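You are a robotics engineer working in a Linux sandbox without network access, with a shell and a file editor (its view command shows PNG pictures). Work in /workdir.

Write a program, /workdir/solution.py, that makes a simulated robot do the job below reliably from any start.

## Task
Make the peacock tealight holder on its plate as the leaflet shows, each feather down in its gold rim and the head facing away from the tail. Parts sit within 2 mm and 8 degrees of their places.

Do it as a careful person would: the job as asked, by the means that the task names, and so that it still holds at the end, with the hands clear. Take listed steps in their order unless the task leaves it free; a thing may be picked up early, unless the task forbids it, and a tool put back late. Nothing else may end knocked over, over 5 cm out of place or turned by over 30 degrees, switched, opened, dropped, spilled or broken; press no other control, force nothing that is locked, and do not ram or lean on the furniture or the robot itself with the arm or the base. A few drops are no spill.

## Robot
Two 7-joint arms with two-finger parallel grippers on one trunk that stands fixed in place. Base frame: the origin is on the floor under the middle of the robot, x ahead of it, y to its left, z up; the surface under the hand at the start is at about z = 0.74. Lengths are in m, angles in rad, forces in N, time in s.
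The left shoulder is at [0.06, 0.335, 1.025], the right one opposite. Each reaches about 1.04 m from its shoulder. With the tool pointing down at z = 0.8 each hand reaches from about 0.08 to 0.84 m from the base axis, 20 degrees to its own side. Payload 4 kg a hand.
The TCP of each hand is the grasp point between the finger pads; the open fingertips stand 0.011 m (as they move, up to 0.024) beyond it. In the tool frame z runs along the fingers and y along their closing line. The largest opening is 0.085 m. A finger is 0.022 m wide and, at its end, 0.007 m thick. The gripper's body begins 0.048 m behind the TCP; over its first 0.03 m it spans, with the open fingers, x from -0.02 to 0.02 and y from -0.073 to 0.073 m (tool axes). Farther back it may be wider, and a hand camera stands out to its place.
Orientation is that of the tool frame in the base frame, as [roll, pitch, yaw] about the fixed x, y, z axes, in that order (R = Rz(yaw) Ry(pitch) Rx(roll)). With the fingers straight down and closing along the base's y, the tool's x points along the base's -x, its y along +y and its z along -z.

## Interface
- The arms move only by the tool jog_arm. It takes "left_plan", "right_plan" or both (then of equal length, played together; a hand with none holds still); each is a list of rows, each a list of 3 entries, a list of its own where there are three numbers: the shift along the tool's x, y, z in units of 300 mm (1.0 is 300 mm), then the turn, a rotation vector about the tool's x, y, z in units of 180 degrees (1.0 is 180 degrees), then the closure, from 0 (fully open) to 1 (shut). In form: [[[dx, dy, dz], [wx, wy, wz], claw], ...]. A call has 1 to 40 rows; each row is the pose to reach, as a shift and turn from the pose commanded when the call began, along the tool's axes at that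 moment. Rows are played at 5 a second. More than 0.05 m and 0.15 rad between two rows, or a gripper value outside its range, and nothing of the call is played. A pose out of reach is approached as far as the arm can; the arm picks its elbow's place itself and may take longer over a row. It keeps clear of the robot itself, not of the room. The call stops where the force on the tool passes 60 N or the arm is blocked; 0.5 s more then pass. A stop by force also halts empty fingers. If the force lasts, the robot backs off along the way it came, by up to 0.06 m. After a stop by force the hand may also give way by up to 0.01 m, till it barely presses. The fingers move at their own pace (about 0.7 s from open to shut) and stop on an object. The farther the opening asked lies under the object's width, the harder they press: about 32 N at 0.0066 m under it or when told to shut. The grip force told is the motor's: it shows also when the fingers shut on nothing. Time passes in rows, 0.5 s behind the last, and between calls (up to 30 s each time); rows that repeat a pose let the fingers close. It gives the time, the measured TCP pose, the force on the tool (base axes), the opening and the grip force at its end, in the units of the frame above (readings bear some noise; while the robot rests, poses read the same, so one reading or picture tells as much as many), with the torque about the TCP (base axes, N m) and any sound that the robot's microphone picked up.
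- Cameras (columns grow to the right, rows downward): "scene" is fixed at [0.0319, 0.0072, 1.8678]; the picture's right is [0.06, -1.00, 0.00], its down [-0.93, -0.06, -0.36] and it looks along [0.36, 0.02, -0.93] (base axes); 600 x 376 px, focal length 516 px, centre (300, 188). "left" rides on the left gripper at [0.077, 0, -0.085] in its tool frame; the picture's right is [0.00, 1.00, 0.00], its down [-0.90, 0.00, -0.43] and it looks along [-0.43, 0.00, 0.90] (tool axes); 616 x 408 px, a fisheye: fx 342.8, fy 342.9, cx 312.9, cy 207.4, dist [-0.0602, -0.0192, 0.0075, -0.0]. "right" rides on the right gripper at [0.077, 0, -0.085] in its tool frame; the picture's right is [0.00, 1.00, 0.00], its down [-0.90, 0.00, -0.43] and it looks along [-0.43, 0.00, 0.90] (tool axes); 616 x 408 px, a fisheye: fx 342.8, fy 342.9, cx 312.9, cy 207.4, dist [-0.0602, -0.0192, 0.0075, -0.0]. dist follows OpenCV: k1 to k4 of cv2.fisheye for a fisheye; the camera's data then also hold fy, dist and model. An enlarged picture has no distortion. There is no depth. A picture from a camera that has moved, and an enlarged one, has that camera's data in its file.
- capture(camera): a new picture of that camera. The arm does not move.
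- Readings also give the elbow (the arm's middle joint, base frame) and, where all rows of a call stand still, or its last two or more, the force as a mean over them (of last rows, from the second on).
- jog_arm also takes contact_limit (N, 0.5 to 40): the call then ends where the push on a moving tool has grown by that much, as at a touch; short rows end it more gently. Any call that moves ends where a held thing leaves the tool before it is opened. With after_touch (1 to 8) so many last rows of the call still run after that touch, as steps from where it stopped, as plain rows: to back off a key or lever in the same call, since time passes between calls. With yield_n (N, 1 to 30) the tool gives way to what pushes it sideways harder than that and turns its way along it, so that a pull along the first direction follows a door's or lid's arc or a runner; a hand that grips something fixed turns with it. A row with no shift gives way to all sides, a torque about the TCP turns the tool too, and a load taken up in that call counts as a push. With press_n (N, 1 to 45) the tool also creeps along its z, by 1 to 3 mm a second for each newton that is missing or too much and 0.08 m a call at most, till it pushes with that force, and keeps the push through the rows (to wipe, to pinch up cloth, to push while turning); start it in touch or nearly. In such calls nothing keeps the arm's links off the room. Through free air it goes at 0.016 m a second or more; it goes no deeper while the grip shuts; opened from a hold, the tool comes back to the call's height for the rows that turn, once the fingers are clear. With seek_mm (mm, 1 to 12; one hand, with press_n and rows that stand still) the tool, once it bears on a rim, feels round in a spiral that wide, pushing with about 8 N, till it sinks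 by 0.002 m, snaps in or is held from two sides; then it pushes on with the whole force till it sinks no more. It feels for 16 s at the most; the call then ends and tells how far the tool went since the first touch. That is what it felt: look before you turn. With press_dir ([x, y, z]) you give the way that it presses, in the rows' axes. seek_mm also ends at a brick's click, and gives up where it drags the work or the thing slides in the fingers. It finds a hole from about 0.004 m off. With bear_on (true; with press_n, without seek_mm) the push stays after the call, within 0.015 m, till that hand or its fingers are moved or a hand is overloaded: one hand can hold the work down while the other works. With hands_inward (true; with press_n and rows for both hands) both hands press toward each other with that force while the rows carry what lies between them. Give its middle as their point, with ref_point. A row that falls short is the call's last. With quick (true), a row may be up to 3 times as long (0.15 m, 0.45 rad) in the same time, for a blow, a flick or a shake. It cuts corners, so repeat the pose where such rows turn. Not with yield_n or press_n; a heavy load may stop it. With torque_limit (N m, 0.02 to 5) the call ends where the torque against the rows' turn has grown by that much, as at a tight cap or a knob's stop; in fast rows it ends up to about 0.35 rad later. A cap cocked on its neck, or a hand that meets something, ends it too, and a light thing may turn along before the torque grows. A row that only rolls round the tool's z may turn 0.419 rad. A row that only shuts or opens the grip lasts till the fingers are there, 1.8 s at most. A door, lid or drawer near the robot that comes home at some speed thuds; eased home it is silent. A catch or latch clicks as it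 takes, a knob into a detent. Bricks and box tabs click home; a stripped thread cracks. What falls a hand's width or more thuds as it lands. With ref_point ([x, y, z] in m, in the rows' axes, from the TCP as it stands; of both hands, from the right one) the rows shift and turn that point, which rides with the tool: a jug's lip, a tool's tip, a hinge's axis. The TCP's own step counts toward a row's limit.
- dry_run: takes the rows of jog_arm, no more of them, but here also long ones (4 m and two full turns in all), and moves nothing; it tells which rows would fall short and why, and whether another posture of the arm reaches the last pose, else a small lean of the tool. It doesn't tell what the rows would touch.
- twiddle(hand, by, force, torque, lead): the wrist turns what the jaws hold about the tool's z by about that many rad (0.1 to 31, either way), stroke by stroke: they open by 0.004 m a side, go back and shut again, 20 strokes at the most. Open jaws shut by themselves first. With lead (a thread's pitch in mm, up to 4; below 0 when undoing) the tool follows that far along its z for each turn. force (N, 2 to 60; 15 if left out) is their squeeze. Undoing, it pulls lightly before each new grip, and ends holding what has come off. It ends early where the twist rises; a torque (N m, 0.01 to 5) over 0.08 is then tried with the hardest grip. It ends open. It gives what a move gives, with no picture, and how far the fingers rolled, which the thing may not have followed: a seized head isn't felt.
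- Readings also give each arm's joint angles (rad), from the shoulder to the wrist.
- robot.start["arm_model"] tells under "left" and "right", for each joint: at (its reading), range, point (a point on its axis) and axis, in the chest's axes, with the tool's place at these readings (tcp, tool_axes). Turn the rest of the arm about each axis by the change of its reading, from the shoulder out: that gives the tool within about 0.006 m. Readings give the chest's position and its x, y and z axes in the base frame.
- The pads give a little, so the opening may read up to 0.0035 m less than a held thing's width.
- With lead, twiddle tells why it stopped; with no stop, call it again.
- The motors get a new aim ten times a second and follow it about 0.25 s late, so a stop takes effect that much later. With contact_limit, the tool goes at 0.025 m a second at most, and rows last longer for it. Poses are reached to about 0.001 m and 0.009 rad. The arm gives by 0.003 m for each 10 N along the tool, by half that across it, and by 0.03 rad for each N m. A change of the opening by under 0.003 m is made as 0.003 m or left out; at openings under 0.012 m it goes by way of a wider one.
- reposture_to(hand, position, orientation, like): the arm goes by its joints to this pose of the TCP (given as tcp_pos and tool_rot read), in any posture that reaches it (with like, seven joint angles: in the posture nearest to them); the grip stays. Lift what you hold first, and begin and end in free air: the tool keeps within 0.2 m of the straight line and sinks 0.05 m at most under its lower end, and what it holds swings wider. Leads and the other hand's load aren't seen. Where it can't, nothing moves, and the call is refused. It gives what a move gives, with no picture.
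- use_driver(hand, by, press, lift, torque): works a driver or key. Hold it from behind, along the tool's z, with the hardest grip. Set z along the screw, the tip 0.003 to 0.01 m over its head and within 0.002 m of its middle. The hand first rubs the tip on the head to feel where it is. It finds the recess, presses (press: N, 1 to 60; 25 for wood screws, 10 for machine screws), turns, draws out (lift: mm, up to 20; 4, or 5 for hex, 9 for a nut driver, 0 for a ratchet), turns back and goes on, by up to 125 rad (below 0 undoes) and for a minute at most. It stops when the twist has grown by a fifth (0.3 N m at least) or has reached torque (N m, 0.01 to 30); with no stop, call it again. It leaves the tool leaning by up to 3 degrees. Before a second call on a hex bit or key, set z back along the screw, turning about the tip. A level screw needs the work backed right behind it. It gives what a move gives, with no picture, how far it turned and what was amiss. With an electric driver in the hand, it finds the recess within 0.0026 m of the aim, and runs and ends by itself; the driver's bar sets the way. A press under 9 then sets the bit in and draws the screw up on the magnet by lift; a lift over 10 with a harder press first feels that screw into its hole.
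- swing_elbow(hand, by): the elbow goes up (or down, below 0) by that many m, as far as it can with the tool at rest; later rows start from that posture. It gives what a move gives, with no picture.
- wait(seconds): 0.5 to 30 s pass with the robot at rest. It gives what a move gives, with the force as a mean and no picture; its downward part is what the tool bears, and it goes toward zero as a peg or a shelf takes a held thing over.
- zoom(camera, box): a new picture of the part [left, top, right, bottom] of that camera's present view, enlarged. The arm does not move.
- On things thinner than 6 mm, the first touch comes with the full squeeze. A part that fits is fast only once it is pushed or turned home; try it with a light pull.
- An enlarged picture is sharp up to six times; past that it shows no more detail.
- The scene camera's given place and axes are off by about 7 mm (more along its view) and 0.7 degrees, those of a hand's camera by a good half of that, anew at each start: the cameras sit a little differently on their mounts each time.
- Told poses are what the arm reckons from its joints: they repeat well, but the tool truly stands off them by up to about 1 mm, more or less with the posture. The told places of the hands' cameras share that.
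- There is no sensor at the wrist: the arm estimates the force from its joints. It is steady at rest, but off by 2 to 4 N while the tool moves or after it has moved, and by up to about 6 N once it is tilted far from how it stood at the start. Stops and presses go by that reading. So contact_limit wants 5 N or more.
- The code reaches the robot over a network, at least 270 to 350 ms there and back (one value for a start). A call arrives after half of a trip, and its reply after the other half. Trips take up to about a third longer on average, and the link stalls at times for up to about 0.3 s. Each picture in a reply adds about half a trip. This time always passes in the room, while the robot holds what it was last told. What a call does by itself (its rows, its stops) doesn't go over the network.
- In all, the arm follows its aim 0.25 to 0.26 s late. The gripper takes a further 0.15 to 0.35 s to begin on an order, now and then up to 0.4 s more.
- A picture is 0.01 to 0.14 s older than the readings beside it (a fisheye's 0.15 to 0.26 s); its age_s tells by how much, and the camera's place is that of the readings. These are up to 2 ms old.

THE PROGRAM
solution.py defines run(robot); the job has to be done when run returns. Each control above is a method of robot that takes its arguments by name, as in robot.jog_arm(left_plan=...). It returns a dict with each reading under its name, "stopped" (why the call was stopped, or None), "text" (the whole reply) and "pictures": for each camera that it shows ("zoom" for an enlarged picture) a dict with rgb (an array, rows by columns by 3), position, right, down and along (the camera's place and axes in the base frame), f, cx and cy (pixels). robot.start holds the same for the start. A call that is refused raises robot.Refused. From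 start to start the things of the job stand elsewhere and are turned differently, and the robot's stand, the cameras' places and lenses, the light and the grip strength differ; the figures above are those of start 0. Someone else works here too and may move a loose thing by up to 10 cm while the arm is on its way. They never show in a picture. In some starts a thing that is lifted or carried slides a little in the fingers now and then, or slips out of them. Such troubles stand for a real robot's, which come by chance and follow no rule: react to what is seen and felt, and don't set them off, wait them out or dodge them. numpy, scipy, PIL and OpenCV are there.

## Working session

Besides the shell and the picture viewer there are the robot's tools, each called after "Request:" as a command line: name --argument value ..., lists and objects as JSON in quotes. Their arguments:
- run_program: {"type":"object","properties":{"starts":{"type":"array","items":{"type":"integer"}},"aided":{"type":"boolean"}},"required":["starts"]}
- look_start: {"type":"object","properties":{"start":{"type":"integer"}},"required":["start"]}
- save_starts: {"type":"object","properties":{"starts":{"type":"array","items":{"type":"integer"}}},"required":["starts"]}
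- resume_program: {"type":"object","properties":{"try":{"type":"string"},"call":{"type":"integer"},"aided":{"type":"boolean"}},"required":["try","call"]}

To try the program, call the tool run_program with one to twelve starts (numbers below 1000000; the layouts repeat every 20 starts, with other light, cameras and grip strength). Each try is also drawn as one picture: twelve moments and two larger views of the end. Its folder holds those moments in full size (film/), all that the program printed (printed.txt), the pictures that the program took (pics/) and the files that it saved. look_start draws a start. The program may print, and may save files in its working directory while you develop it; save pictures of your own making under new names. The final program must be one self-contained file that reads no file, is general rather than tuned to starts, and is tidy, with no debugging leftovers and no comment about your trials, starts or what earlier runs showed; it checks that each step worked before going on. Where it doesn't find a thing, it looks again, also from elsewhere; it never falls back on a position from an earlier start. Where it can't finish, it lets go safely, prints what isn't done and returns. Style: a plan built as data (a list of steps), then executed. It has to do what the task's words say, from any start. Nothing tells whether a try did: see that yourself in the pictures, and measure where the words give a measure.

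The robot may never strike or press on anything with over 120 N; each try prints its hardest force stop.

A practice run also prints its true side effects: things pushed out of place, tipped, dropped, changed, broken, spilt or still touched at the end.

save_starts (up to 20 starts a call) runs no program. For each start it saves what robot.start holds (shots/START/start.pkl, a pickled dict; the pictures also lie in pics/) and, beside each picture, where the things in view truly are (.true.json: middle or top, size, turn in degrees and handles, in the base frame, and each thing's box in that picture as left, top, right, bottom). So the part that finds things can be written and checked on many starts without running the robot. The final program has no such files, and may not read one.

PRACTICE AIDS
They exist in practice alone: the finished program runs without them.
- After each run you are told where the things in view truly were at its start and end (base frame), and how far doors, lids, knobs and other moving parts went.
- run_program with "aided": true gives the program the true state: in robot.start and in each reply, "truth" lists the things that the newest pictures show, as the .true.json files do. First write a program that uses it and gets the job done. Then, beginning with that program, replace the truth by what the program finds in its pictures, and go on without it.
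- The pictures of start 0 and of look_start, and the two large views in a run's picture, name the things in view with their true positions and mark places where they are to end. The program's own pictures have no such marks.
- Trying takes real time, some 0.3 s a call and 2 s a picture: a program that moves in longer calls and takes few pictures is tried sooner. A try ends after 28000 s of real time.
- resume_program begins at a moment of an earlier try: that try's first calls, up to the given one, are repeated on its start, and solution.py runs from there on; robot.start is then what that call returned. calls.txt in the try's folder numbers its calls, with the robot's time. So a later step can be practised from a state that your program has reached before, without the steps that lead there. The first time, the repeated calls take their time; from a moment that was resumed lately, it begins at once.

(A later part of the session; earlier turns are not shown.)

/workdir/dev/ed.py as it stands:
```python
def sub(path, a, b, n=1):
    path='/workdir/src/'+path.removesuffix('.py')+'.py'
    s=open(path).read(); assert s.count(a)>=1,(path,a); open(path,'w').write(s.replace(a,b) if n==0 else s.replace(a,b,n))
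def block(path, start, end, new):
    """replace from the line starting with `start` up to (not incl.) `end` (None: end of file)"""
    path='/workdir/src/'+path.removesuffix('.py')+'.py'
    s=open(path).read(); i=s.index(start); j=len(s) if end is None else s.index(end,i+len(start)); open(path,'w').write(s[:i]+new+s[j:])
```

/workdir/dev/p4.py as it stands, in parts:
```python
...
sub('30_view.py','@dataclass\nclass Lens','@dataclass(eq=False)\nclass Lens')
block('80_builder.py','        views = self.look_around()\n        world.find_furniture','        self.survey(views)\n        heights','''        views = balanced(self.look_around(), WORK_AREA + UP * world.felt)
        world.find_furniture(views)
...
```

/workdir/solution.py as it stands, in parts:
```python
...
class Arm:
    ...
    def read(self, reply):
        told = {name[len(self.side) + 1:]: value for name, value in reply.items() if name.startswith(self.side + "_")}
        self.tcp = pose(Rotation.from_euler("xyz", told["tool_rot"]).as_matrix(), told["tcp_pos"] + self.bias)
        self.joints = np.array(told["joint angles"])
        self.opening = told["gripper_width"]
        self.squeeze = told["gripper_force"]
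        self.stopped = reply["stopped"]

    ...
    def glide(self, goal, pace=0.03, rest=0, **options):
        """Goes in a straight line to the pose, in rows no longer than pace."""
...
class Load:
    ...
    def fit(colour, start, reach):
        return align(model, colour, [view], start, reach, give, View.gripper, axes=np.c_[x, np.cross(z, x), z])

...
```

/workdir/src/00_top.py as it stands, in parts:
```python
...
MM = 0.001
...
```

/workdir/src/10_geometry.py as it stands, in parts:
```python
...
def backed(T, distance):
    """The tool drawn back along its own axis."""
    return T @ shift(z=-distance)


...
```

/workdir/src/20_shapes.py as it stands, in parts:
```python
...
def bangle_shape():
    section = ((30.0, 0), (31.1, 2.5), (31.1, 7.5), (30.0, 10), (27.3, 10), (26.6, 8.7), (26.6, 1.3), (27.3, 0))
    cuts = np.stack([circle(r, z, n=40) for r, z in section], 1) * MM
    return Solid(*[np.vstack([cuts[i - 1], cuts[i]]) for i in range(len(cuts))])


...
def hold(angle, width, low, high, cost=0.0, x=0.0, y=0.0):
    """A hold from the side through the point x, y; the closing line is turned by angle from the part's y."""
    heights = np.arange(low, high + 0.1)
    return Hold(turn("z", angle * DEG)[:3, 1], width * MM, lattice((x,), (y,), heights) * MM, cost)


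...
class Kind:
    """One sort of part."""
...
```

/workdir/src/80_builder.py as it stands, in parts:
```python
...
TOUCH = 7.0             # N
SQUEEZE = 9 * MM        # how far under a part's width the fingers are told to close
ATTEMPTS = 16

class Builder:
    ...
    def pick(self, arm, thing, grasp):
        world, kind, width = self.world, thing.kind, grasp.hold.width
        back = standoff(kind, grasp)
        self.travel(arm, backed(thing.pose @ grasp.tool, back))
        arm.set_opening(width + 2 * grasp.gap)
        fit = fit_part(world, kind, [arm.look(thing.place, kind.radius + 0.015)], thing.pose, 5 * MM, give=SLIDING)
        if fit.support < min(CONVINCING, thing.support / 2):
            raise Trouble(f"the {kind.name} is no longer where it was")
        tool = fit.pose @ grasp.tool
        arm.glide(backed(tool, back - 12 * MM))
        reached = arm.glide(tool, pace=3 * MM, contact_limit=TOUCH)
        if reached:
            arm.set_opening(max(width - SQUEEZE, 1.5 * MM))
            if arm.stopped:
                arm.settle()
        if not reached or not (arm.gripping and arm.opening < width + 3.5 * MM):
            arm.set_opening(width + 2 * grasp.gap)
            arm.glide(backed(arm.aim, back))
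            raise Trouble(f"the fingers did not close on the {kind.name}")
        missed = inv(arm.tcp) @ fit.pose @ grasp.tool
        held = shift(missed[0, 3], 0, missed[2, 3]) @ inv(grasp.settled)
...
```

```bash
cd /workdir && cat src/00_top.py src/20_shapes.py
```

```text
"""Builds the peacock tealight holder with two arms and their hand cameras.

The program surveys the table, calibrates each hand camera on the plate and on its own
fingers, and then works through PLAN. Every part goes through the same loop until a
picture shows it seated: find it, choose a grasp, lift it, measure it in the fingers, and
either put it in its place or lay it down so that the next grasp is a better one.
"""
from collections import defaultdict
from dataclasses import dataclass, field
from functools import cached_property
from itertools import product

import cv2
import numpy as np
from scipy.optimize import least_squares
from scipy.spatial import ConvexHull
from scipy.spatial.transform import Rotation

MM = 0.001
DEG = np.pi / 180
UP = np.array([0.0, 0.0, 1.0])


class Trouble(Exception):
    """An attempt did not work out; the step looks again and tries anew."""


SETBACKS = (Trouble, ValueError, cv2.error)     # the last two come from pictures that yield no usable geometry


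# ---------------------------------------------------------------- shapes

def around(points, flat):
    """Evenly spaced points, with their tangents, along those points that make the hull of a flat image of them."""
    corners = points[cv2.convexHull(flat.astype(np.float32), returnPoints=False)[:, 0]]
    sides = np.roll(corners, -1, 0) - corners
    ends = np.cumsum(np.linalg.norm(sides, axis=1))
    stops = np.arange(0.4 * MM, ends[-1], 0.8 * MM)
    side = np.searchsorted(ends, stops)
    return corners[side] + sides[side] - unit(sides[side]) * (ends[side] - stops)[:, None], unit(sides[side])


class Solid:
    """A union of convex pieces, seen by its silhouette."""

    def __init__(self, *pieces):
        self.pieces = pieces
        self.points = np.vstack(pieces)

    def outline(self, view, T):
        """Points of the silhouette with a tangent and an outward direction, in the solid's frame."""
        cover = view.cover([moved(T, piece) for piece in self.pieces])
        found = []
        for piece in self.pieces:
            points, tangents = around(piece, view.project(moved(T, piece)))
            found.append(np.stack([points, tangents, points - piece.mean(0)]))
        points, tangents, outward = np.concatenate(found, 1)
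        pixels, normals = view.across(T, points, tangents, outward)
        free = ~sample(cover, pixels + 2.0 * normals)
        return points[free], tangents[free], outward[free]


class Edges:
    """Sharp edges; with walls, only those whose wall faces away from the camera are used."""

    def __init__(self, points, tangents, outward, walls):
        self.points, self.tangents, self.outward, self.walls = points, tangents, outward, walls

    def outline(self, view, T):
        away = ((self.points - moved(inv(T), view.eye)) * self.outward).sum(1) > 2 * MM
        used = away | (not self.walls)
        return self.points[used], self.tangents[used], self.outward[used]


@dataclass
class Sunk:
    """A shape of which only what stands above a level can be seen."""
    shape: Solid
    level: float

    def outline(self, view, T):
        outline = self.shape.outline(view, T)
        return [values[moved(T, outline[0])[:, 2] > self.level] for values in outline]


@dataclass
class Squeezed:
    """A soft shape, pressed by a matrix that works in its own frame."""
    shape: Solid
    matrix: np.ndarray

    def outline(self, view, T):
        points, tangents, outward = self.shape.outline(view, T @ self.matrix)
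        return moved(self.matrix, points), tangents, outward


def teardrop(radius, tip_radius, length, z, n=32):
    return np.vstack([circle(radius, z, 0, n), circle(tip_radius, z, length, n)])


def feather_shape(radius, length):
    """Origin under the gem, x toward the tip, z through the gem."""
    layers = ((0.7, 0.0), (0.0, 0.9), (0.0, 10.3), (1.35, 11.8))
    return Solid(np.vstack([teardrop(radius - cut, 2.5 - cut, length, z) for cut, z in layers]) * MM)


def feather_face(radius, length):
    """The edges of a feather's top and of its gem."""
    loops = (teardrop(radius, 2.5, length, 10.3) * MM, circle(0.355 * radius, 11.9) * MM)
    points, tangents = np.concatenate([around(loop, loop[:, :2]) for loop in loops], 1)
    return Edges(points, tangents, np.cross(tangents, UP), walls=False)


def bangle_shape():
    section = ((30.0, 0), (31.1, 2.5), (31.1, 7.5), (30.0, 10), (27.3, 10), (26.6, 8.7), (26.6, 1.3), (27.3, 0))
    cuts = np.stack([circle(r, z, n=40) for r, z in section], 1) * MM
    return Solid(*[np.vstack([cuts[i - 1], cuts[i]]) for i in range(len(cuts))])


def cylinder(radius, height, n=48):
    return np.vstack([circle(radius, 0, n=n), circle(radius, height, n=n)]) * MM


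def head_shape():
    """The blue body; origin under the tenon, x toward the beak."""
    sections = ((0.0, 12.6, 9.0, 0), (0.7, 23.8, 11.0, 1), (-0.1, 32.3, 9.3, -11), (-3.1, 44.5, 6.2, -8),
                (-4.1, 55.3, 5.7, 7), (-1.1, 64.4, 5.7, 40), (5.1, 67.4, 4.7, 84), (8.9, 65.3, 3.7, 128))
    cuts = [moved(shift(x, 0, z) @ turn("y", lean * DEG), circle(r, n=20)) * MM for x, z, r, lean in sections]
    return Solid(*[np.vstack(pair) for pair in zip(cuts, cuts[1:])])


def annulus(outer, inner, z):
    outward = circle(1.0, n=120)
    return Edges(np.vstack([outward * radius + UP * z for radius in (outer, inner)]) * MM,
                 np.cross(UP, np.vstack([outward, outward])), np.vstack([outward, -outward]), walls=False)


def drum(radius, height):
    """The whole top edge of a cylinder, and the side of its foot that faces the camera."""
    ring = circle(1.0, n=100)
    outward = np.vstack([ring, -ring, -ring])
    return Edges(np.vstack([circle(radius, z, n=100) for z in (height, height, 0.3)]) * MM,
                 np.cross(UP, outward), outward, walls=True)


@dataclass(frozen=True)
class Hold:
    """A way to pinch a part: the closing line, the width across it, and the line along which the pads bear."""
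    axis: np.ndarray
    width: float
    line: np.ndarray
    cost: float = 0.0
    fussy: float = 0.0      # the cost of each degree by which the tool comes at it from off that line


def hold(angle, width, low, high, cost=0.0, x=0.0, y=0.0):
    """A hold from the side through the point x, y; the closing line is turned by angle from the part's y."""
    heights = np.arange(low, high + 0.1)
    return Hold(turn("z", angle * DEG)[:3, 1], width * MM, lattice((x,), (y,), heights) * MM, cost)


@dataclass(frozen=True, eq=False)
class Kind:
    """One sort of part."""
    name: str
    form: str               # "feather", "round" or "head"
    colour: str
    shape: Solid            # what a camera sees in that colour
    body: np.ndarray        # points whose hull is the whole part
    holds: tuple = ()
    detail: tuple = None    # edges and their colour, where these show better than the silhouette
    gaps: tuple = (3.5 * MM, 2 * MM)    # left between each open pad and the part, with much and with little room
    is_ring: bool = False
    face: Edges = None      # edges that show it exactly from above, wherever it lies

    @cached_property
    def middle(self):
        return (self.body.min(0) + self.body.max(0)) / 2

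    @cached_property
    def radius(self):
        return float(np.linalg.norm(self.body - self.middle, axis=1).max())

    @property
    def outline(self):
        return self.detail or (self.shape, self.colour)

    @property
    def pieces(self):
        """Convex pieces that cover the whole part."""
        return self.shape.pieces if self.is_ring else [self.body]


def feather(name, colour, radius, length):
    shape = feather_shape(radius, length)
    holds = [hold(angle, 2 * radius, 1, 10, abs(angle) / 15) for angle in (0, -10, 10, -19, 19)]
    holds.append(hold(90, radius + length + 2.5, 1, 10, 5.0, x=(length + 2.5 - radius) / 2))
    for way in (np.array([-0.45, side * 0.89, 0]) for side in (1, -1)):
        line = (way * np.arange(-radius, radius)[:, None] + UP * 6) * MM
        holds.append(Hold(UP, 12.5 * MM, line, 2.0, fussy=0.5))
    return Kind(name, "feather", colour, shape, shape.points, tuple(holds), face=feather_face(radius, length))


def bangle(name, colour):
    holds = tuple(hold(angle, 62.4, 1, 9) for angle in range(0, 180, 15))
    return Kind(name, "round", colour, bangle_shape(), cylinder(31, 10), holds, gaps=(4 * MM, 2.5 * MM), is_ring=True)


def round_part(name, colour, shape, radius, height, detail=None):
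    holds = tuple(hold(angle, 2 * radius, 1, height - 1) for angle in range(0, 180, 15))
    return Kind(name, "round", colour, shape, cylinder(radius, height), holds, detail)


GREEN = feather("small green feather", "green", 8.0, 12.9)
TEAL = feather("large teal feather", "teal", 12.0, 20.9)
BLUE = feather("large blue feather", "blue", 12.0, 20.9)
PURPLE_BANGLE = bangle("purple bangle", "purple")
GOLD_BANGLE = bangle("gold bangle", "gold")
BANGLE_WALL = tuple(hold(angle, 7, 1, 9, x=-27.6 * np.sin(angle * DEG), y=27.6 * np.cos(angle * DEG))
                    for angle in range(0, 360, 15))
CUP = round_part("candle cup", "gold",
                 Solid(np.vstack([circle(r, z, n=48) for r, z in ((21.4, 0), (22.2, 1.2), (22.3, 20.5))]) * MM),
                 22.4, 20.5, (annulus(22.3, 20.4, 20.5), "shine"))
TEALIGHT = round_part("tealight", "white", Solid(circle(18.8, 15.6, n=48) * MM), 19, 16, (drum(19, 16), "any"))
TENON = lattice((-6.5, 6.5), (-4.5, 4.5), (0, 12.6)) * MM
CREST = np.array([(-6, 0, 79), (0.6, 0, 81), (7, 0, 79), (16.5, 0, 62)]) * MM
HEAD = Kind("peacock head", "head", "blue", head_shape(), np.vstack([head_shape().points, TENON, CREST]),
            tuple(hold(angle, 22, 19, 29, abs(angle) / 45, x=0.6) for angle in range(-75, 91, 15)), gaps=(9 * MM, 3.5 * MM))
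STAND = Kind("wooden stand", "round", "wood", None, cylinder(15, 12))
PARTS = (GREEN, TEAL, BLUE, PURPLE_BANGLE, GOLD_BANGLE, CUP, TEALIGHT, HEAD)

# The plate's frame: origin on its top under the post's axis, x toward the tail.
PLATE_THICKNESS, MAT_THICKNESS = 12 * MM, 11 * MM
RIM_TOP, POST_TOP, SOCKET_TOP = 3 * MM, 30 * MM, 11.1 * MM
POST_FLOOR, CUP_FLOOR, CUP_HEIGHT = 20.7 * MM, 14.3 * MM, 20.5 * MM
POST = cylinder(26, 30)
INNER_RIMS = [turn("z", a * DEG) @ shift(66 * MM) @ turn("z", np.pi) for a in (-76, -38, 0, 38, 76)]
OUTER_RIMS = [turn("z", a * DEG) @ shift(104 * MM) @ turn("z", np.pi) for a in range(-90, 91, 30)]
RIMS = [(T, 9.5 * MM, 12.9 * MM) for T in INNER_RIMS] + [(T, 13.5 * MM, 20.9 * MM) for T in OUTER_RIMS]
RIM_WALL = 1.45 * MM
SOCKET = shift(-62 * MM) @ turn("z", np.pi)
SOCKET_HOLE, SOCKET_WALL = np.array([7.5, 5.5]) * MM, 3.7 * MM


def plate_outline():
    arc = np.linspace(-98, 98, 40) * DEG
    return np.vstack([125 * np.c_[np.cos(arc), np.sin(arc), 0 * arc], circle(20, 0, -70)]) * MM


def plate_fittings():
    """The gold rims, the post and the socket as convex bodies."""
    rims = [moved(T, np.vstack([teardrop(r + RIM_WALL, 4 * MM + RIM_WALL, length, z) for z in (0, RIM_TOP)]))
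            for T, r, length in RIMS]
    x, y = SOCKET_HOLE + SOCKET_WALL
    return rims + [POST, moved(SOCKET, lattice((-x, x), (-y, y), (0, SOCKET_TOP)))]


def plate_edges():
    """The top edges of the gold rims, the post and the socket."""
    points, outward = [], []
    for T, radius, length in RIMS:
        taper = np.arcsin((radius - 4 * MM) / length)
        normals = circle(1.0, n=int(radius / MM * 3))
        tip = (normals[:, :1] > np.sin(taper))
        wall = np.where(tip, normals * 4 * MM + (length, 0, 0), normals * radius)
        for side, share in product((1, -1), np.linspace(0.1, 0.9, int(length / MM / 2.2))):
            normal = np.array([np.sin(taper), side * np.cos(taper), 0])
            normals = np.vstack([normals, normal])
            wall = np.vstack([wall, normal * (radius + (4 * MM - radius) * share) + (length * share, 0, 0)])
        points += [moved(T, wall + normals * out + UP * RIM_TOP) for out in (0, RIM_WALL)]
        outward += [sign * normals @ T[:3, :3].T for sign in (-1, 1)]
    points.append(circle(25 * MM, POST_TOP, n=72))
    outward.append(circle(1.0, n=72))
    for (wall, sign), axis, side in product(((0, -1), (SOCKET_WALL, 1)), (0, 1), (1, -1)):
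        along = np.eye(3)[1 - axis] * (SOCKET_HOLE[1 - axis] + wall) * np.linspace(-0.8, 0.8, 12)[:, None]
        normal = np.eye(3)[axis] * side
        points.append(moved(SOCKET, along + normal * (SOCKET_HOLE[axis] + wall) + UP * SOCKET_TOP))
        outward.append(np.tile(sign * SOCKET[:3, :3] @ normal, (12, 1)))
    outward = np.vstack(outward)
    return Edges(np.vstack(points), np.cross(UP, outward), outward, walls=True)


PLATE_OUTLINE, PLATE_FITTINGS, PLATE_EDGES = plate_outline(), plate_fittings(), plate_edges()

# The gripper, in the tool frame.
FULL_OPENING, PAD_HALF_WIDTH, PAD_THICKNESS = 0.0853, 11 * MM, 7.5 * MM


def fingertip(opening):
    """How far the fingertips stand beyond the TCP; they swing on links as they close."""
    link, spread = 0.05715, 0.037
    return 0.0107 + np.sqrt(link ** 2 - (spread - (FULL_OPENING - opening) / 2) ** 2) - np.sqrt(link ** 2 - spread ** 2)


def gripper_bodies(opening):
    """Convex bodies that cover the fingers, their links and the palm."""
    tip, bodies = fingertip(opening), [lattice((-0.022, 0.022), (-0.05, 0.05), (-0.046, -0.085))]
    pad = ((11, 0, 0), (11, 7.5, 0), (8, 14, 11), (8, 16, 38), (11, 0, 38))
    link = ((12, -2, 36), (15, 33, 38), (15, 35, 55), (20, -12, 50))
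    for side in (1, -1):
        pad_points, link_points = (np.array([(s * x * MM, side * (opening / 2 + y * MM), tip - back * MM)
                                             for x, y, back in corners for s in (1, -1)]) for corners in (pad, link))
        root = lattice((-0.02, 0.02), (side * 0.005, side * 0.073), (-0.08,))
        bodies += [pad_points, np.vstack([link_points, root])]
    return bodies


def pad_edges(opening):
    """The inner edges and the ends of the pads that the hand camera sees against the room."""
    tip, x = fingertip(opening), PAD_HALF_WIDTH
    share = np.linspace(0, 1, 16)[:, None]
    lines = []
    for side in (1, -1):
        y = side * (opening / 2 - 0.2 * MM)
        lines += [((-x, y, tip - 5 * MM), (-x, y, tip - 30 * MM), (0, -side, 0)),
                  ((-7 * MM, y, tip), (7 * MM, y, tip), (0, 0, 1)),
                  ((x - 1.2 * MM, y + side * 1.5 * MM, tip - 0.6 * MM),
                   (x - 1.2 * MM, y + side * 5.5 * MM, tip - 0.6 * MM), (0, 0, 1))]
    a, b, out = (np.array(column, float)[:, None] for column in zip(*lines))
    return Edges(*[v.reshape(-1, 3) for v in (a + (b - a) * share, unit(b - a) + 0 * share, out + 0 * share)], walls=False)


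def finger_points(width, gap):
    """Points on the fingers' ends, from where they stand gap off a part to where they have closed on it."""
    tip, points = fingertip(width), []
    for back, half, thickness in ((0, 9, 7.5), (2.5, 11, 7.5), (7, 11, 8), (11, 10, 14), (18, 11, 14), (26, 11, 15)):
        xs = np.linspace(-half, half, 6 if back < 1 else 2) * MM
        ys = width / 2 + np.linspace(0.7 * MM, gap + thickness * MM, 4)
        points.append(lattice(xs, np.r_[ys, -ys], (tip - back * MM,)))
    return np.vstack(points)


def hand_points(opening):
    """Points on the rest of the gripper, its camera, the box across from that, and the wrist, with a margin."""
    tip, links = fingertip(opening), opening / 2 + np.array([0, 12, 24, 34]) * MM
    points = [lattice((-0.015, 0, 0.015), np.r_[links, -links], (tip - 0.038, tip - 0.052)),
              lattice((-0.02, 0, 0.02), np.linspace(-0.07, 0.07, 11), (-0.062, -0.078)),
              lattice((-0.02, 0, 0.02), np.linspace(-0.036, 0.036, 7), (-0.046,)),
              lattice(np.linspace(0.05, 0.098, 5), (-0.022, -0.007, 0.007, 0.022), (-0.074, -0.09, -0.11)),
              lattice((-0.03, -0.042, -0.054), (-0.017, -0.006, 0.006, 0.017), (-0.081, -0.094, -0.107, -0.12)),
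              lattice((0.055, 0.08), np.linspace(-0.048, 0.048, 7), (-0.135, -0.16))]
    rings = ((0.04, 0.095), (0.04, 0.115), (0.05, 0.14), (0.05, 0.18), (0.05, 0.22), (0.055, 0.26), (0.065, 0.31), (0.065, 0.35))
    return np.vstack(points + [circle(radius, -back, n=20) for radius, back in rings])
```

```bash
cd /workdir && cat src/40_arm.py src/70_plan.py src/90_run.py src/65_examine.py
```

```text
# ---------------------------------------------------------------- the arms

class Chain:
    """Kinematics of one arm, from the model in robot.start."""

    def __init__(self, start, side):
        model = start["arm_model"][side]
        chest = pose(np.array(start["chest axes"]).T, start["chest position"])
        self.zero = np.array(model["at"])
        self.limits = np.array(model["range"])
        self.points = moved(chest, model["point"])
        self.axes = unit(np.array(model["axis"]) @ chest[:3, :3].T)
        self.tool = chest @ pose(Rotation.from_matrix(np.array(model["tool_axes"]).T).as_matrix(), model["tcp"])
        self.shoulder, self.pole = self.points[1], moved(chest, (-0.05, 0, 0))
        self.wall = -0.6        # the y of the wall on the robot's right; a cautious guess until the table has been seen
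        self.shunned = []       # postures that the robot lately failed to get to

    def skeleton(self, joints):
        """The tool's pose, and a point and the direction of each joint's axis."""
        T, points, axes = np.eye(4), np.empty((7, 3)), np.empty((7, 3))
        for i, (point, axis) in enumerate(zip(self.points, self.axes)):
            points[i], axes[i] = T[:3, :3] @ point + T[:3, 3], T[:3, :3] @ axis
            rotation = spin(axis * (joints[i] - self.zero[i]))
            T = T @ pose(rotation, point - rotation @ point)
        return T @ self.tool, points, axes

    def forward(self, joints):
        """The tool's pose and the Jacobian."""
        T, points, axes = self.skeleton(joints)
        return T, np.vstack([np.cross(axes, T[:3, 3] - points).T, axes.T])

    def room(self, joints):
        """The spare room between the links and the wall, the other arm, the camera's pole and their own shoulder."""
        T, points, _ = self.skeleton(joints)
        hand = np.linspace(points[5], backed(T, 0.08)[:3, 3], 4)[:, :2]
        links = np.vstack([np.linspace(points[1], points[3], 6)[:, :2], np.linspace(points[3], points[5], 7)[:, :2], hand])
        uprights = ((links, self.shoulder[:2] * (1, -1), 0.2), (links, self.pole[:2], 0.15), (hand, self.shoulder[:2], 0.18))
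        return min(links[:, 1].min() - self.wall - 0.065,
                   *(np.linalg.norm(part - upright, axis=1).min() - needed for part, upright, needed in uprights))

    def converge(self, joints, goal):
        joints = joints.copy()
        for _ in range(30):
            T, jacobian = self.forward(joints)
            error = np.r_[goal[:3, 3] - T[:3, 3], cv2.Rodrigues(goal[:3, :3] @ T[:3, :3].T)[0].ravel()]
            if span(error) < 1e-4:
                return (joints + np.pi) % (2 * np.pi) - np.pi
            jacobian[:, 2] = 0
            step = jacobian.T @ np.linalg.solve(jacobian @ jacobian.T + 1e-4 * np.eye(6), error)
            joints += step * min(1.0, 0.5 / np.abs(step).max())
        return None

    def allows(self, joints, least_room=0.0):
        """Whether a posture keeps off the joints' limits and the robot itself."""
        within = ((joints > self.limits[:, 0] + 0.05) & (joints < self.limits[:, 1] - 0.05)).all() and joints[3] > 0.25
        return bool(within and self.room(joints) > least_room)

    def reaches(self, goal):
        """Whether the pose has a posture that is worth trying."""
        joints = self.solve(goal)
        return joints is not None and all(np.abs(joints - other).max() > 0.25 for other in self.shunned[-4:])

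    def solve(self, goal):
        """An elbow-up posture for the pose, away from joint limits, singularities and the robot itself, or None."""
        wrist = moved(goal, [0, 0, -0.31]) - self.shoulder
        if not 0.29 < span(wrist) < 0.725:
            return None
        for swivel in (0.0, 0.35, -0.35, 0.7, -0.7):
            joints = np.array([0.0, 0.6, swivel, 1.5, 0.0, 1.1, 0.0])
            T = self.forward(joints)[0]
            bearing = heading(wrist) - heading(T[:3, 3] - self.shoulder)
            joints[0] = ((bearing + np.pi) % (2 * np.pi) - np.pi) * np.sign(self.axes[0, 2])
            T, jacobian = self.forward(joints)
            joints[6] = heading(T[:3, :3].T @ goal[:3, 0]) * np.sign(jacobian[3:, 6] @ T[:3, 2])
            joints = self.converge(joints, goal)
            if joints is None:
                continue
            slack = np.minimum(joints - self.limits[:, 0], self.limits[:, 1] - joints)
            if slack.min() > 0.12 and slack[6] > 0.2 and joints[3] > 0.35 and joints[5] > 0.3 and abs(joints[4]) < 2.0:
                if self.room(joints) > 0:
                    return joints
        return None


class Arm:
    """One arm with its gripper and hand camera."""

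    def __init__(self, robot, side):
        self.robot, self.side = robot, side
        self.chain = Chain(robot.start, side)
        self.lens = Lens()
        self.closure = 0.0
        self.load = None
        self.snags = 0          # how many ways in a row it could not follow
        self.bias = np.zeros(3)     # from where the tool reads to where its camera's place puts it
        self.read(robot.start)
        self.aim = self.tcp

    def read(self, reply):
        told = {name[len(self.side) + 1:]: value for name, value in reply.items() if name.startswith(self.side + "_")}
        self.tcp = pose(Rotation.from_euler("xyz", told["tool_rot"]).as_matrix(), told["tcp_pos"] + self.bias)
        self.joints = np.array(told["joint angles"])
        self.opening = told["gripper_width"]
        self.squeeze = told["gripper_force"]
        self.stopped = reply["stopped"]

    def arrive(self, reply, goal):
        """Takes in a move's reply; says whether the move ran to its end."""
        self.read(reply)
        done = not self.stopped and span(self.tcp[:3, 3] - goal[:3, 3]) < 6 * MM
        self.aim = goal if done else self.tcp
        return done

    def hop(self, goal, joints, splits=2):
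        """Goes by the joints to the pose, in the posture given; a refused move is tried in halves."""
        try:
            reply = self.robot.reposture_to(
                hand=self.side, position=(goal[:3, 3] - self.bias).tolist(), like=joints.tolist(),
                orientation=Rotation.from_matrix(goal[:3, :3]).as_euler("xyz").tolist())
        except self.robot.Refused as refusal:
            if not splits:
                raise Trouble(f"the {self.side} arm cannot go there: {refusal}") from None
            middle = (self.joints + joints) / 2
            return self.hop(self.chain.forward(middle)[0], middle, splits - 1) and self.hop(goal, joints, splits - 1)
        return self.arrive(reply, goal)

    def glide(self, goal, pace=0.03, rest=0, **options):
        """Goes in a straight line to the pose, in rows no longer than pace."""
        way = untwist(inv(self.aim) @ goal)
        count = int(np.clip(np.ceil(max(span(way[:3]) / pace, span(way[3:]) / 0.1)), 1, 40 - rest))
        shares = np.r_[np.arange(1, count + 1) / count, np.ones(rest)]
        rows = [[(way[:3] * s / 0.3).tolist(), (way[3:] * s / np.pi).tolist(), self.closure] for s in shares]
        try:
            reply = self.robot.jog_arm(**{self.side + "_plan": rows}, **options)
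        except self.robot.Refused as refusal:
            raise Trouble(f"the {self.side} arm cannot go there: {refusal}") from None
        return self.arrive(reply, goal)

    def raise_elbow(self):
        try:
            self.read(self.robot.swing_elbow(hand=self.side, by=0.2))
        except self.robot.Refused as refusal:
            raise Trouble(f"the {self.side} elbow cannot be raised: {refusal}") from None

    def set_opening(self, opening, rest=1):
        closure = float(np.clip(1 - opening / FULL_OPENING, 0, 1))
        if closure != self.closure:
            self.closure = closure
            self.glide(self.aim, rest=rest)

    @property
    def gripping(self):
        """Whether the fingers, which are never told to shut fully, press on something."""
        return self.squeeze > 1.0

    def settle(self):
        """Lets the fingers come to rest, on a part or at the opening that they were told."""
        for _ in range(3):
            self.glide(self.aim, rest=2)
            if self.gripping or self.opening < (1 - self.closure) * FULL_OPENING + 2 * MM:
                return

    def extent(self):
        """Points on the hand and on what it holds, in the tool frame."""
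        load = [moved(self.load.pose, self.load.kind.body)] if self.load else []
        return np.vstack([hand_points(self.opening), finger_points(self.opening, 0)] + load)

    def look(self, point=None, radius=0.0):
        """A picture of the ball of that radius round the point, or a wide one."""
        box, distance = WIDE_BOX, 1.06 * (moved(self.aim, CAMERA[:3, 3])[2] - TABLE_GUESS)
        if point is not None:
            q = moved(inv(self.aim @ CAMERA @ self.lens.mount), point)
            off = np.arctan2(span(q[:2]), q[2])
            middle = np.array([313, 207]) + 343 * off * (1 - 0.06 * off ** 2 - 0.02 * off ** 4) * unit(q[:2])
            middle = np.clip(middle, 20, (596, 388))
            half = max(343 * np.arctan2(radius, span(q)), 35)
            box, distance = np.clip(np.r_[middle - half, middle + half], 0, (616, 408, 616, 408)), q[2]
        reply = self.robot.zoom(camera=self.side, box=[int(v) for v in box])
        view = View(reply["pictures"]["zoom"], self.lens, self.opening, distance)
        error = view.tool[:3, 3] - self.tcp[:3, 3]
        self.bias, self.aim, self.tcp = self.bias + error, shift(*error) @ self.aim, shift(*error) @ self.tcp
        return view


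# ---------------------------------------------------------------- the plan

@dataclass(frozen=True, eq=False)
class Slot:
    """One step of the leaflet: a part and its place, in the plate's frame."""
    kind: Kind
    where: str
    seat: np.ndarray
    entry: float                # the height of the edge that the part has to pass
    drop: float = 0.0           # how far above its seat the fingers have to let it go
    holder: "Slot" = None       # the part that it stands in

    def __str__(self):
        return f"{self.kind.name} {self.where}"

    def holds(self, T):
        """Whether a part at this pose, in the plate's frame, sits in its place."""
        off = inv(self.seat) @ T
        askew = 0.0 if self.kind.form == "round" else abs(heading(off[:3, 0]))
        middle = moved(off, self.kind.middle) - self.kind.middle
        return (span(middle[:2]) < 1.8 * MM and -2.5 * MM < middle[2] < 1.8 * MM
                and angle_between(off[:3, 2], UP) < 5.5 * DEG and askew < 6 * DEG)


CUP_SLOT = Slot(CUP, "in the post", shift(z=POST_FLOOR), POST_TOP)
PLAN = [
    *[Slot(GREEN, f"in inner rim {n + 1}", INNER_RIMS[n], RIM_TOP) for n in range(5)],
    *[Slot(TEAL, f"in outer rim {n + 1}", OUTER_RIMS[n], RIM_TOP) for n in (0, 2, 4, 6)],
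    *[Slot(BLUE, f"in outer rim {n + 1}", OUTER_RIMS[n], RIM_TOP) for n in (1, 3, 5)],
    *[Slot(kind, f"number {n + 1} on the post", shift(z=10 * n * MM), POST_TOP, POST_TOP + (1.5 - 10 * n) * MM)
      for n, kind in enumerate((PURPLE_BANGLE, GOLD_BANGLE, PURPLE_BANGLE))],
    CUP_SLOT,
    Slot(TEALIGHT, "in the cup", shift(z=POST_FLOOR + CUP_FLOOR), POST_FLOOR + CUP_HEIGHT, holder=CUP_SLOT),
    Slot(HEAD, "in its socket", SOCKET, SOCKET_TOP),
]


def persist(action, what):
    """Tries an action a few times; says whether it went through."""
    for _ in range(3):
        try:
            action()
            return True
        except SETBACKS as trouble:
            print(f"{what}: {trouble}")
    return False


def execute(builder, plan):
    """Works on the first step that is not done, until a last look finds all of them done."""
    seated, attempts = builder.world.seated, dict.fromkeys(plan, 0)
    while len(seated) < len(plan):
        slot = next(slot for slot in plan if slot not in seated)
        attempts[slot] += 1
        if attempts[slot] > ATTEMPTS:
            return
        try:
            builder.attempt(slot)
        except SETBACKS as trouble:
            print(f"{slot}: {trouble}")
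            persist(builder.free_hands, "letting go")
        if len(seated) == len(plan):
            persist(builder.review, "the last look")


def run(robot):
    builder = Builder(robot)
    if persist(builder.get_ready, "the survey"):
        execute(builder, PLAN)
    for arm in builder.by_turn():
        persist(lambda: builder.park(arm), "parking")
    undone = [str(slot) for slot in PLAN if slot not in builder.world.seated]
    print("Not done: " + "; ".join(undone) if undone else "The peacock tealight holder is finished.")
# ---------------------------------------------------------------- parts seen from close by

CONVINCING, CERTAIN = 0.45, 0.6     # the support from which a fit is believed, and from which it overrules what was expected


def turned_over(kind, T):
    return T @ shift(z=2 * kind.middle[2]) @ turn("x", np.pi)


def hidden_by(world, kind, T, but=None):
    """Gives the mask, for any view, of the fingers and of the things on the plate that are tall enough to hide the part."""
    heights = moved(T, kind.body)[:, 2]
    level = heights.min() + 4 * MM if kind.is_ring else heights.max() - 4 * MM
    bodies = [moved(world.plate, POST)] + world.seated_bodies(but)
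    return lambda view: view.gripper() | view.cover([body for body in bodies if body[:, 2].max() > level])


def fit_part(world, kind, views, start, reach, but=None, **options):
    """Aligns what can be seen of a part's outline."""
    model, colour = kind.outline
    blind = hidden_by(world, kind, start, but)
    if kind.form == "feather" and world.on_plate(start[:3, 3]):
        model = Sunk(model, world.plate[2, 3] + RIM_TOP + 1.5 * MM)
    elif colour == "any" and world.on_plate(start[:3, 3]):
        model, colour = kind.shape, kind.colour     # among the plate's many edges only its colour tells it
    fit = align(model, colour, views, start, reach, blind=blind, **options)
    if (colour == "shine" or kind.is_ring) and fit.support < CERTAIN:     # tilted, a rim is dull and a wall in the shade
        colours = [kind.colour] * (colour == "shine") + ["any"] * (angle_between(start[:3, 2], UP) > 15 * DEG)
        fit = best_of([fit] + [align(kind.shape, colour, views, start, reach, blind=blind, **options) for colour in colours])
    if kind is HEAD and len(views) > 1:     # from above, its back looks much like its breast
        starts = [fit.pose @ turn("z", angle * DEG) for angle in (120, 180, 240)]
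        fit = best_of([fit] + [align(model, colour, views, T, reach, blind=blind, **options) for T in starts])
    return fit


def fit_seated(world, slot, views, seat):
    """The best fit of a slot's part in its seat, or stuck anywhere on the way down to it."""
    kind, heights = slot.kind, np.arange(0, slot.entry - slot.seat[2, 3] + 2 * MM, 4 * MM)
    level = fit_part(world, kind, views, seat, 3 * MM, slot, give=SLIDING)
    free = best_of(fit_part(world, kind, views, raised(seat, height), 4 * MM, slot) for height in heights)
    if kind.face and max(level.support, free.support) > CONVINCING:
        return best_of(align(kind.face, "any", views, fit.pose, 1 * MM, blind=hidden_by(world, kind, seat, slot))
                       for fit in (level, free))
    return level if free.support < level.support + 0.15 else free


def identify(world, views, thing):
    """The part of the thing's colour that both views show near its place, or None."""
    colour, patches = thing.kind.colour, []
    for view in views:
        contours = view.blobs(colour, ~world.blind(view) & ~world.fixtures(view, colour))
        contours = [c for c in contours if cv2.contourArea(cv2.convexHull(c)) * view.cell ** 2 > 120 * MM ** 2]
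        aim = view.project(thing.place).tolist()
        patches.append(sorted(contours, key=lambda c: -cv2.pointPolygonTest(cv2.convexHull(c), aim, True))[:2])
    for contours in product(*patches):
        fits = [(kind, fit_part(world, kind, views, T, 3 * MM)) for kind in PARTS if kind.colour == colour
                for misfit, T in poses_within(kind, views, contours)[:4] if misfit < 1.6 * MM]
        fits = [(kind, fit) for kind, fit in fits if fit.support > CONVINCING and rests(world, kind, fit.pose)]
        if fits:
            kind, fit = max(fits, key=lambda pair: pair[1].support)
            return Thing(kind, moved(fit.pose, kind.middle), fit.pose, support=fit.support)
    return None


def single_out(world, views, thing):
    """A part on the plate whose colour the plate's own gold and its glare have too, or None."""
    kind = thing.kind
    likeness = [np.maximum(view.map(kind.colour), view.map("wood") * (kind is CUP)) for view in views]
    evidence = [np.where(alike > 0.5, ~world.fixtures(view, kind.colour), -1) * ~world.blind(view)
                for view, alike in zip(views, likeness)]
    near = np.r_[thing.place[:2], world.plate[2, 3] + POST_TOP]
    fit = best_of(fit_part(world, kind, views, T, 4 * MM) for T in poses_covering(kind, views, evidence, near)[:5])
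    bodies = [moved(fit.pose, piece) for piece in kind.shape.pieces]
    unexplained = np.concatenate([layer[view.cover(bodies)] for view, layer in zip(views, evidence)])
    if fit.support > CERTAIN and unexplained.mean() > 0.1 and rests(world, kind, fit.pose):
        return Thing(kind, moved(fit.pose, kind.middle), fit.pose, support=fit.support)
    return None


def rests(world, kind, T):
    """Whether a pose has the part at a height where it could lie."""
    return -6 * MM < moved(T, kind.body)[:, 2].min() - world.table < 0.08


def face_up(thing, views):
    """The pose with the feather's gem on its z side, or None if no view shows a face."""
    kind, votes = thing.kind, []
    for view, (sign, T) in product(views, ((1, thing.pose), (-1, turned_over(kind, thing.pose)))):
        gem = moved(T, circle(1.5 * MM, 2 * kind.middle[2], n=12))
        facing = unit(view.eye - gem.mean(0)) @ T[:3, 2]
        if facing > 0.3:
            votes.append(sign * facing * (0.6 - sample(view.map(kind.colour), view.project(gem)).mean()))
    if abs(sum(votes)) < 0.1:
        return None
    return thing.pose if sum(votes) > 0 else turned_over(kind, thing.pose)


def levelled(world, thing, views):
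    """The thing's pose, set exactly on the ground if it is nearly so, or if each view by itself fits that clearly better."""
    kind, T = thing.kind, thing.pose
    tilt, ground = angle_between(T[:3, 2], UP), world.ground(T[:3, 3])
    level = pose(upright(T)[:3, :3], (*thing.place[:2], ground + kind.middle[2])) @ shift(*-kind.middle)
    if tilt < 4 * DEG and abs(T[2, 3] - ground) < 2 * MM:
        return level
    if kind.form == "feather" and tilt < 30 * DEG and not world.on_plate(thing.place):
        fits = [fit_part(world, kind, [view], level, 3 * MM, give=SLIDING) for view in views]
        if np.mean([fit.support for fit in fits]) > thing.support + 0.12:
            return best_of(fits).pose
    return T


def measure_load(load, view, sunk_to=0.0, search=False):
    """Fits a held part, in the tool frame, near where it was taken; its height and tilt there count as known."""
    kind = load.kind
    squeeze = np.diag([1, min(view.opening / load.grasp.hold.width, 1), 1, 1])
    shape = kind.outline[0] if kind.outline[1] == "any" else kind.shape
    model = Sunk(Squeezed(shape, inv(load.taken) @ squeeze @ load.taken), sunk_to)
    starts = [view.tool @ load.taken]
    z = starts[0][:3, 2]
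    x = unit(np.cross(view.tool[:3, 1], z))
    give = (0.003, 0.001, 1e-5, 1e-4, 1e-4, {"feather": 0.2, "head": 0.02, "round": 1e-4}[kind.form])

    def fit(colour, start, reach):
        return align(model, colour, [view], start, reach, give, View.gripper, axes=np.c_[x, np.cross(z, x), z])

    if search:
        starts.append(fit(kind.colour if kind.form == "round" else "shade", starts[0], 3 * MM).pose)
    best = best_of(fit("any", start, 1.2 * MM) for start in starts)
    return Fit(inv(view.tool) @ best.pose, best.support)
```

```bash
cd /workdir/dev && cat > e.py <<'EOF'
from ed import *
sub('00_top.py', "from dataclasses import dataclass, field\n", "from dataclasses import dataclass, field, replace\n")
sub('20_shapes.py', """    fussy: float = 0.0      # the cost of each degree by which the tool comes at it from off that line
""", """    fussy: float = 0.0      # the cost of each degree by which the tool comes at it from off that line
    squeeze: float = 9 * MM     # how far under that width the fingers are told to close
    spare: float = 0.0      # how far the tool stays back, as the fingertips swing forward when a soft part gives
""")
sub('20_shapes.py', """    holds = tuple(hold(angle, 62.4, 1, 9) for angle in range(0, 180, 15))
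    return Kind(name, "round", colour, bangle_shape()""", """    holds = tuple(replace(hold(angle, 62.4, 1, 9), squeeze=20 * MM, spare=1.5 * MM) for angle in range(0, 180, 15))
    return Kind(name, "round", colour, bangle_shape()""")
sub('80_builder.py', "SQUEEZE = 9 * MM        # how far under a part's width the fingers are told to close\n", "")
sub('80_builder.py', "        tool = fit.pose @ grasp.tool\n        arm.glide(backed(tool, back - 12 * MM))", "        tool = backed(fit.pose @ grasp.tool, grasp.hold.spare)\n        arm.glide(backed(tool, back - 12 * MM))")
sub('80_builder.py', "max(width - SQUEEZE, 1.5 * MM)", "max(width - grasp.hold.squeeze, 1.5 * MM)")
EOF
PYTHONPATH=$PYTHONPATH:. python e.py; cd ..; grep -n "SQUEEZE\|replace" src/*.py; cat dev/trace.py; ./build.sh dev/trace.py; python -c "import ast;ast.parse(open('solution.py').read())"; cat src/10_geometry.py
```

```text
src/00_top.py:9:from dataclasses import dataclass, field, replace
src/20_shapes.py:177:    holds = tuple(replace(hold(angle, 62.4, 1, 9), squeeze=20 * MM, spare=1.5 * MM) for angle in range(0, 180, 15))


# ---- development tracing (not part of the program)
import pickle, time, traceback, functools
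np.set_printoptions(suppress=True, linewidth=220, precision=1)
LOG, LINES, CLOCK = [], [], [0.0]
def rpy(T): return np.r_[T[:3,3]*1000,np.degrees(Rotation.from_matrix(T[:3,:3]).as_euler('xyz'))]
def say(*a): LINES.append(f"[{len(LOG):4d} {CLOCK[0]:6.0f}] "+' '.join(str(x) for x in a))
class Recorder:
    def __init__(s, robot): s.robot, s.start, s.Refused = robot, robot.start, robot.Refused
    def __getattr__(s, name):
        def call(**k):
            try: r = getattr(s.robot, name)(**k)
            except s.robot.Refused as e:
                LOG.append((name, k, str(e))); say('REFUSED', name, e); raise
            q = dict(r); q['pictures'] = {c: {a: b for a, b in p.items() if a != 'rgb'} for c, p in r.get('pictures', {}).items()}
            LOG.append((name, k, q)); CLOCK[0] = r.get('time', CLOCK[0])
            if r.get('stopped'): say('STOPPED', name, r['stopped'])
            return r
        return call
def wrap(owner, name, show):
    f = owner[name] if isinstance(owner, dict) else getattr(owner, name)
    @functools.wraps(f)
    def g(*a, **k):
        t0 = time.process_time()
        try: r = f(*a, **k)
        except Trouble as e:
            say(name, 'TROUBLE', e); raise
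        try: m = show(r, *a, **k)
        except Exception as e: m = f'(trace error {e!r})'
        if m is not None: say(name, m, '(%.1fs)' % (time.process_time()-t0) if time.process_time()-t0 > 3 else '')
        return r
    if isinstance(owner, dict): owner[name] = g
    else: setattr(owner, name, g)
def th(t): return None if t is None else f"{t.kind.name} {rpy(t.pose) if t.pose is not None else t.place*1000} s{t.support:.2f} n{t.sightings}"
def gr(g): return f"w{g.hold.width*1000:.0f} gap{g.gap*1000:.1f} lean{lean(g.settled)/DEG:.0f} cost{g.cost:.1f} {rpy(g.tool)}"
G = globals()
_align = align
LAST = []
def align(*a, **k):
    f = _align(*a, **k); LAST.append((a[3], f)); del LAST[:-6]; return f
def lastfit(i): s, f = LAST[i]; return f"s{f.support:.2f}/{f.expected} d{rpy(inv(s)@f.pose)}"
wrap(Builder, 'survey', lambda r, b, v: f"plate {rpy(b.world.plate)} mat {rpy(b.world.mat)} leaflet {rpy(b.world.leaflet)} grey {[a.lens.grey for a in b.arms]}\n" + '\n'.join('      '+th(t) for t in b.world.things))
wrap(G, 'calibrate', lambda r, lens, *a: f"{rpy(r[0])} misfit {r[1]:.1f} mount {untwist(lens.mount)*1000}")
wrap(Builder, 'examine', lambda r, b, t: f"{b.arm.side} {th(t)} -> {th(r)} " + (f"mid {r.place*1000} "+truth(r.place) if r else ''))
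wrap(Builder, 'choose_grasp', lambda r, b, t, s, **k: f"{'IGNORING ' if k else ''}{r[0].side} {'seat' if r[1].seats else 'move'} {gr(r[1])} tool {rpy(t.pose@r[1].tool)}" if r[0] else 'none')
wrap(Builder, 'drag', lambda r, b, t: th(t))
wrap(Builder, 'pick', lambda r, b, a, t, g: f"opening {a.opening*1000:.1f} F {a.squeeze} load {rpy(inv(a.load.pose))}")
def truth(p, T=np.eye(4)):
    r = LOG[-1][2] if LOG and not isinstance(LOG[-1][2], str) else {}
    ts = r.get('truth'); ts = ts.get('things') if isinstance(ts, dict) else ts
    if not ts: return ''
    t = min(ts, key=lambda t: span(np.array(t['centre'])-p)+('plate' in t['name']))
    return f"TRUE {t['name'][:12]} {moved(inv(T),t['centre'])*1000} yaw{t['yaw']-heading(T[:3,0])/DEG:.0f} tilt{t['tilt']}"
def ml(r, l, v, *a, **k):
    m = moved(r.pose, l.kind.middle)
    return f"s{r.support:.2f} d{(m-moved(l.taken,l.kind.middle))[:2]*1000} yaw{untwist(inv(l.taken)@r.pose)[5]/DEG:.1f} mid {m*1000} " + truth(moved(v.tool, m), v.tool)
wrap(G, 'measure_load', ml)
wrap(Builder, 'track_plate', lambda r, b, v, *a, **k: f"{r} {lastfit(-1)}" + (f" | {lastfit(-2)} GAP {span((LAST[-1][1].pose-LAST[-2][1].pose)[:3,3])*1000:.1f}" if len(v) > 1 else ''))
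def lu(r, b, a, s, h): return f"{r} off {rpy(inv(b.target(s))@a.tcp@a.load.pose)} aim-tcp {(a.aim-a.tcp)[:3,3]*1000}"
wrap(Builder, 'line_up', lu)
wrap(Builder, 'insert', lambda r, b, a, s: f"{r} off {rpy(inv(b.target(s))@a.tcp@a.load.pose)}")
wrap(Builder, 'topple', lambda r, b, t: f"{r} {th(t)}")
wrap(Builder, 'nudge', lambda r, b, t: th(t))
wrap(Builder, 'inspect', lambda r, b, s, t=None: f"{s}: {s in b.world.seated} " + (str(rpy(inv(b.world.plate@s.seat)@r.pose)) if r else 'NONE') + ' ' + ' '.join('%.2f' % f.support for _, f in LAST) + ' ' + truth(moved(b.seat(s), s.kind.middle), b.seat(s)))
wrap(Builder, 'clear_seat', lambda r, b, s, t: r or None)
wrap(Builder, 'lay_down', lambda r, b, a: th(b.world.things[-1]))
wrap(Builder, 'refind_plate', lambda r, b, a: rpy(b.world.plate))
wrap(Builder, 'review', lambda r, b: len(b.world.seated))
wrap(Builder, 'attempt', lambda r, b, s: f"==== {s} {s in b.world.seated}")
wrap(G, 'route', lambda r, a, g, rel: f"{a.side} {len(r)} legs" if len(r) > 3 else None)
_run = run
def run(robot):
    t0 = time.time()
    try: _run(Recorder(robot))
    except Exception:
        say(traceback.format_exc()); print(traceback.format_exc()[-1500:])
    finally:
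        print('calls', len(LOG), 'sim', round(CLOCK[0]), 'cpu', round(time.process_time()), 'real', round(time.time()-t0))
        if 'REPLAY' not in G:
            st = dict(robot.start); st.pop('pictures', None)
            pickle.dump(dict(start=st, log=LOG), open('log.pkl', 'wb'))
            open('trace.txt', 'w').write('\n'.join(LINES)+'\n')
# ---------------------------------------------------------------- rigid motions

def pose(rotation=None, position=(0, 0, 0)):
    T = np.eye(4)
    if rotation is not None:
        T[:3, :3] = rotation
    T[:3, 3] = position
    return T


def shift(x=0.0, y=0.0, z=0.0):
    return pose(None, (x, y, z))


def spin(vector):
    return cv2.Rodrigues(np.asarray(vector, float))[0]


def turn(axis, angle):
    return pose(spin(np.eye(3)["xyz".index(axis)] * angle))


def inv(T):
    return pose(T[:3, :3].T, -T[:3, :3].T @ T[:3, 3])


def moved(T, points):
    return np.asarray(points) @ T[:3, :3].T + T[:3, 3]


def twist(six):
    """The motion given by a shift and a rotation vector."""
    return pose(spin(six[3:]), six[:3])


def untwist(T):
    return np.r_[T[:3, 3], Rotation.from_matrix(T[:3, :3]).as_rotvec()]


def unit(v):
    return v / (np.linalg.norm(v, axis=-1, keepdims=True) + 1e-12)


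def span(v):
    return float(np.linalg.norm(v))


def angle_between(a, b):
    return float(np.arctan2(span(np.cross(a, b)), np.dot(a, b)))


def rotation_onto(a, b):
    """The smallest rotation that takes direction a to direction b."""
    return spin(unit(np.cross(a, b)) * angle_between(a, b))


def heading(v):
    return float(np.arctan2(v[1], v[0]))


def raised(T, height):
    return shift(z=height) @ T


def backed(T, distance):
    """The tool drawn back along its own axis."""
    return T @ shift(z=-distance)


def upright(T):
    """The pose turned the shortest way so that its z points up."""
    return pose(rotation_onto(T[:3, 2], UP) @ T[:3, :3], T[:3, 3])


def lean(T):
    """The angle by which a tool is off pointing down the z of its frame."""
    return angle_between(T[:3, 2], -UP)


def tool_down(position, camera_side):
    """A tool pointing straight down, its camera toward the heading camera_side."""
    return pose(None, position) @ turn("z", camera_side) @ turn("x", np.pi)


def circle(radius, z=0.0, x=0.0, n=40):
    a = np.arange(n) * 2 * np.pi / n
    return np.c_[x + radius * np.cos(a), radius * np.sin(a), np.full(n, z)]


def lattice(xs, ys, zs):
    return np.array(list(product(xs, ys, zs)), float)
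```

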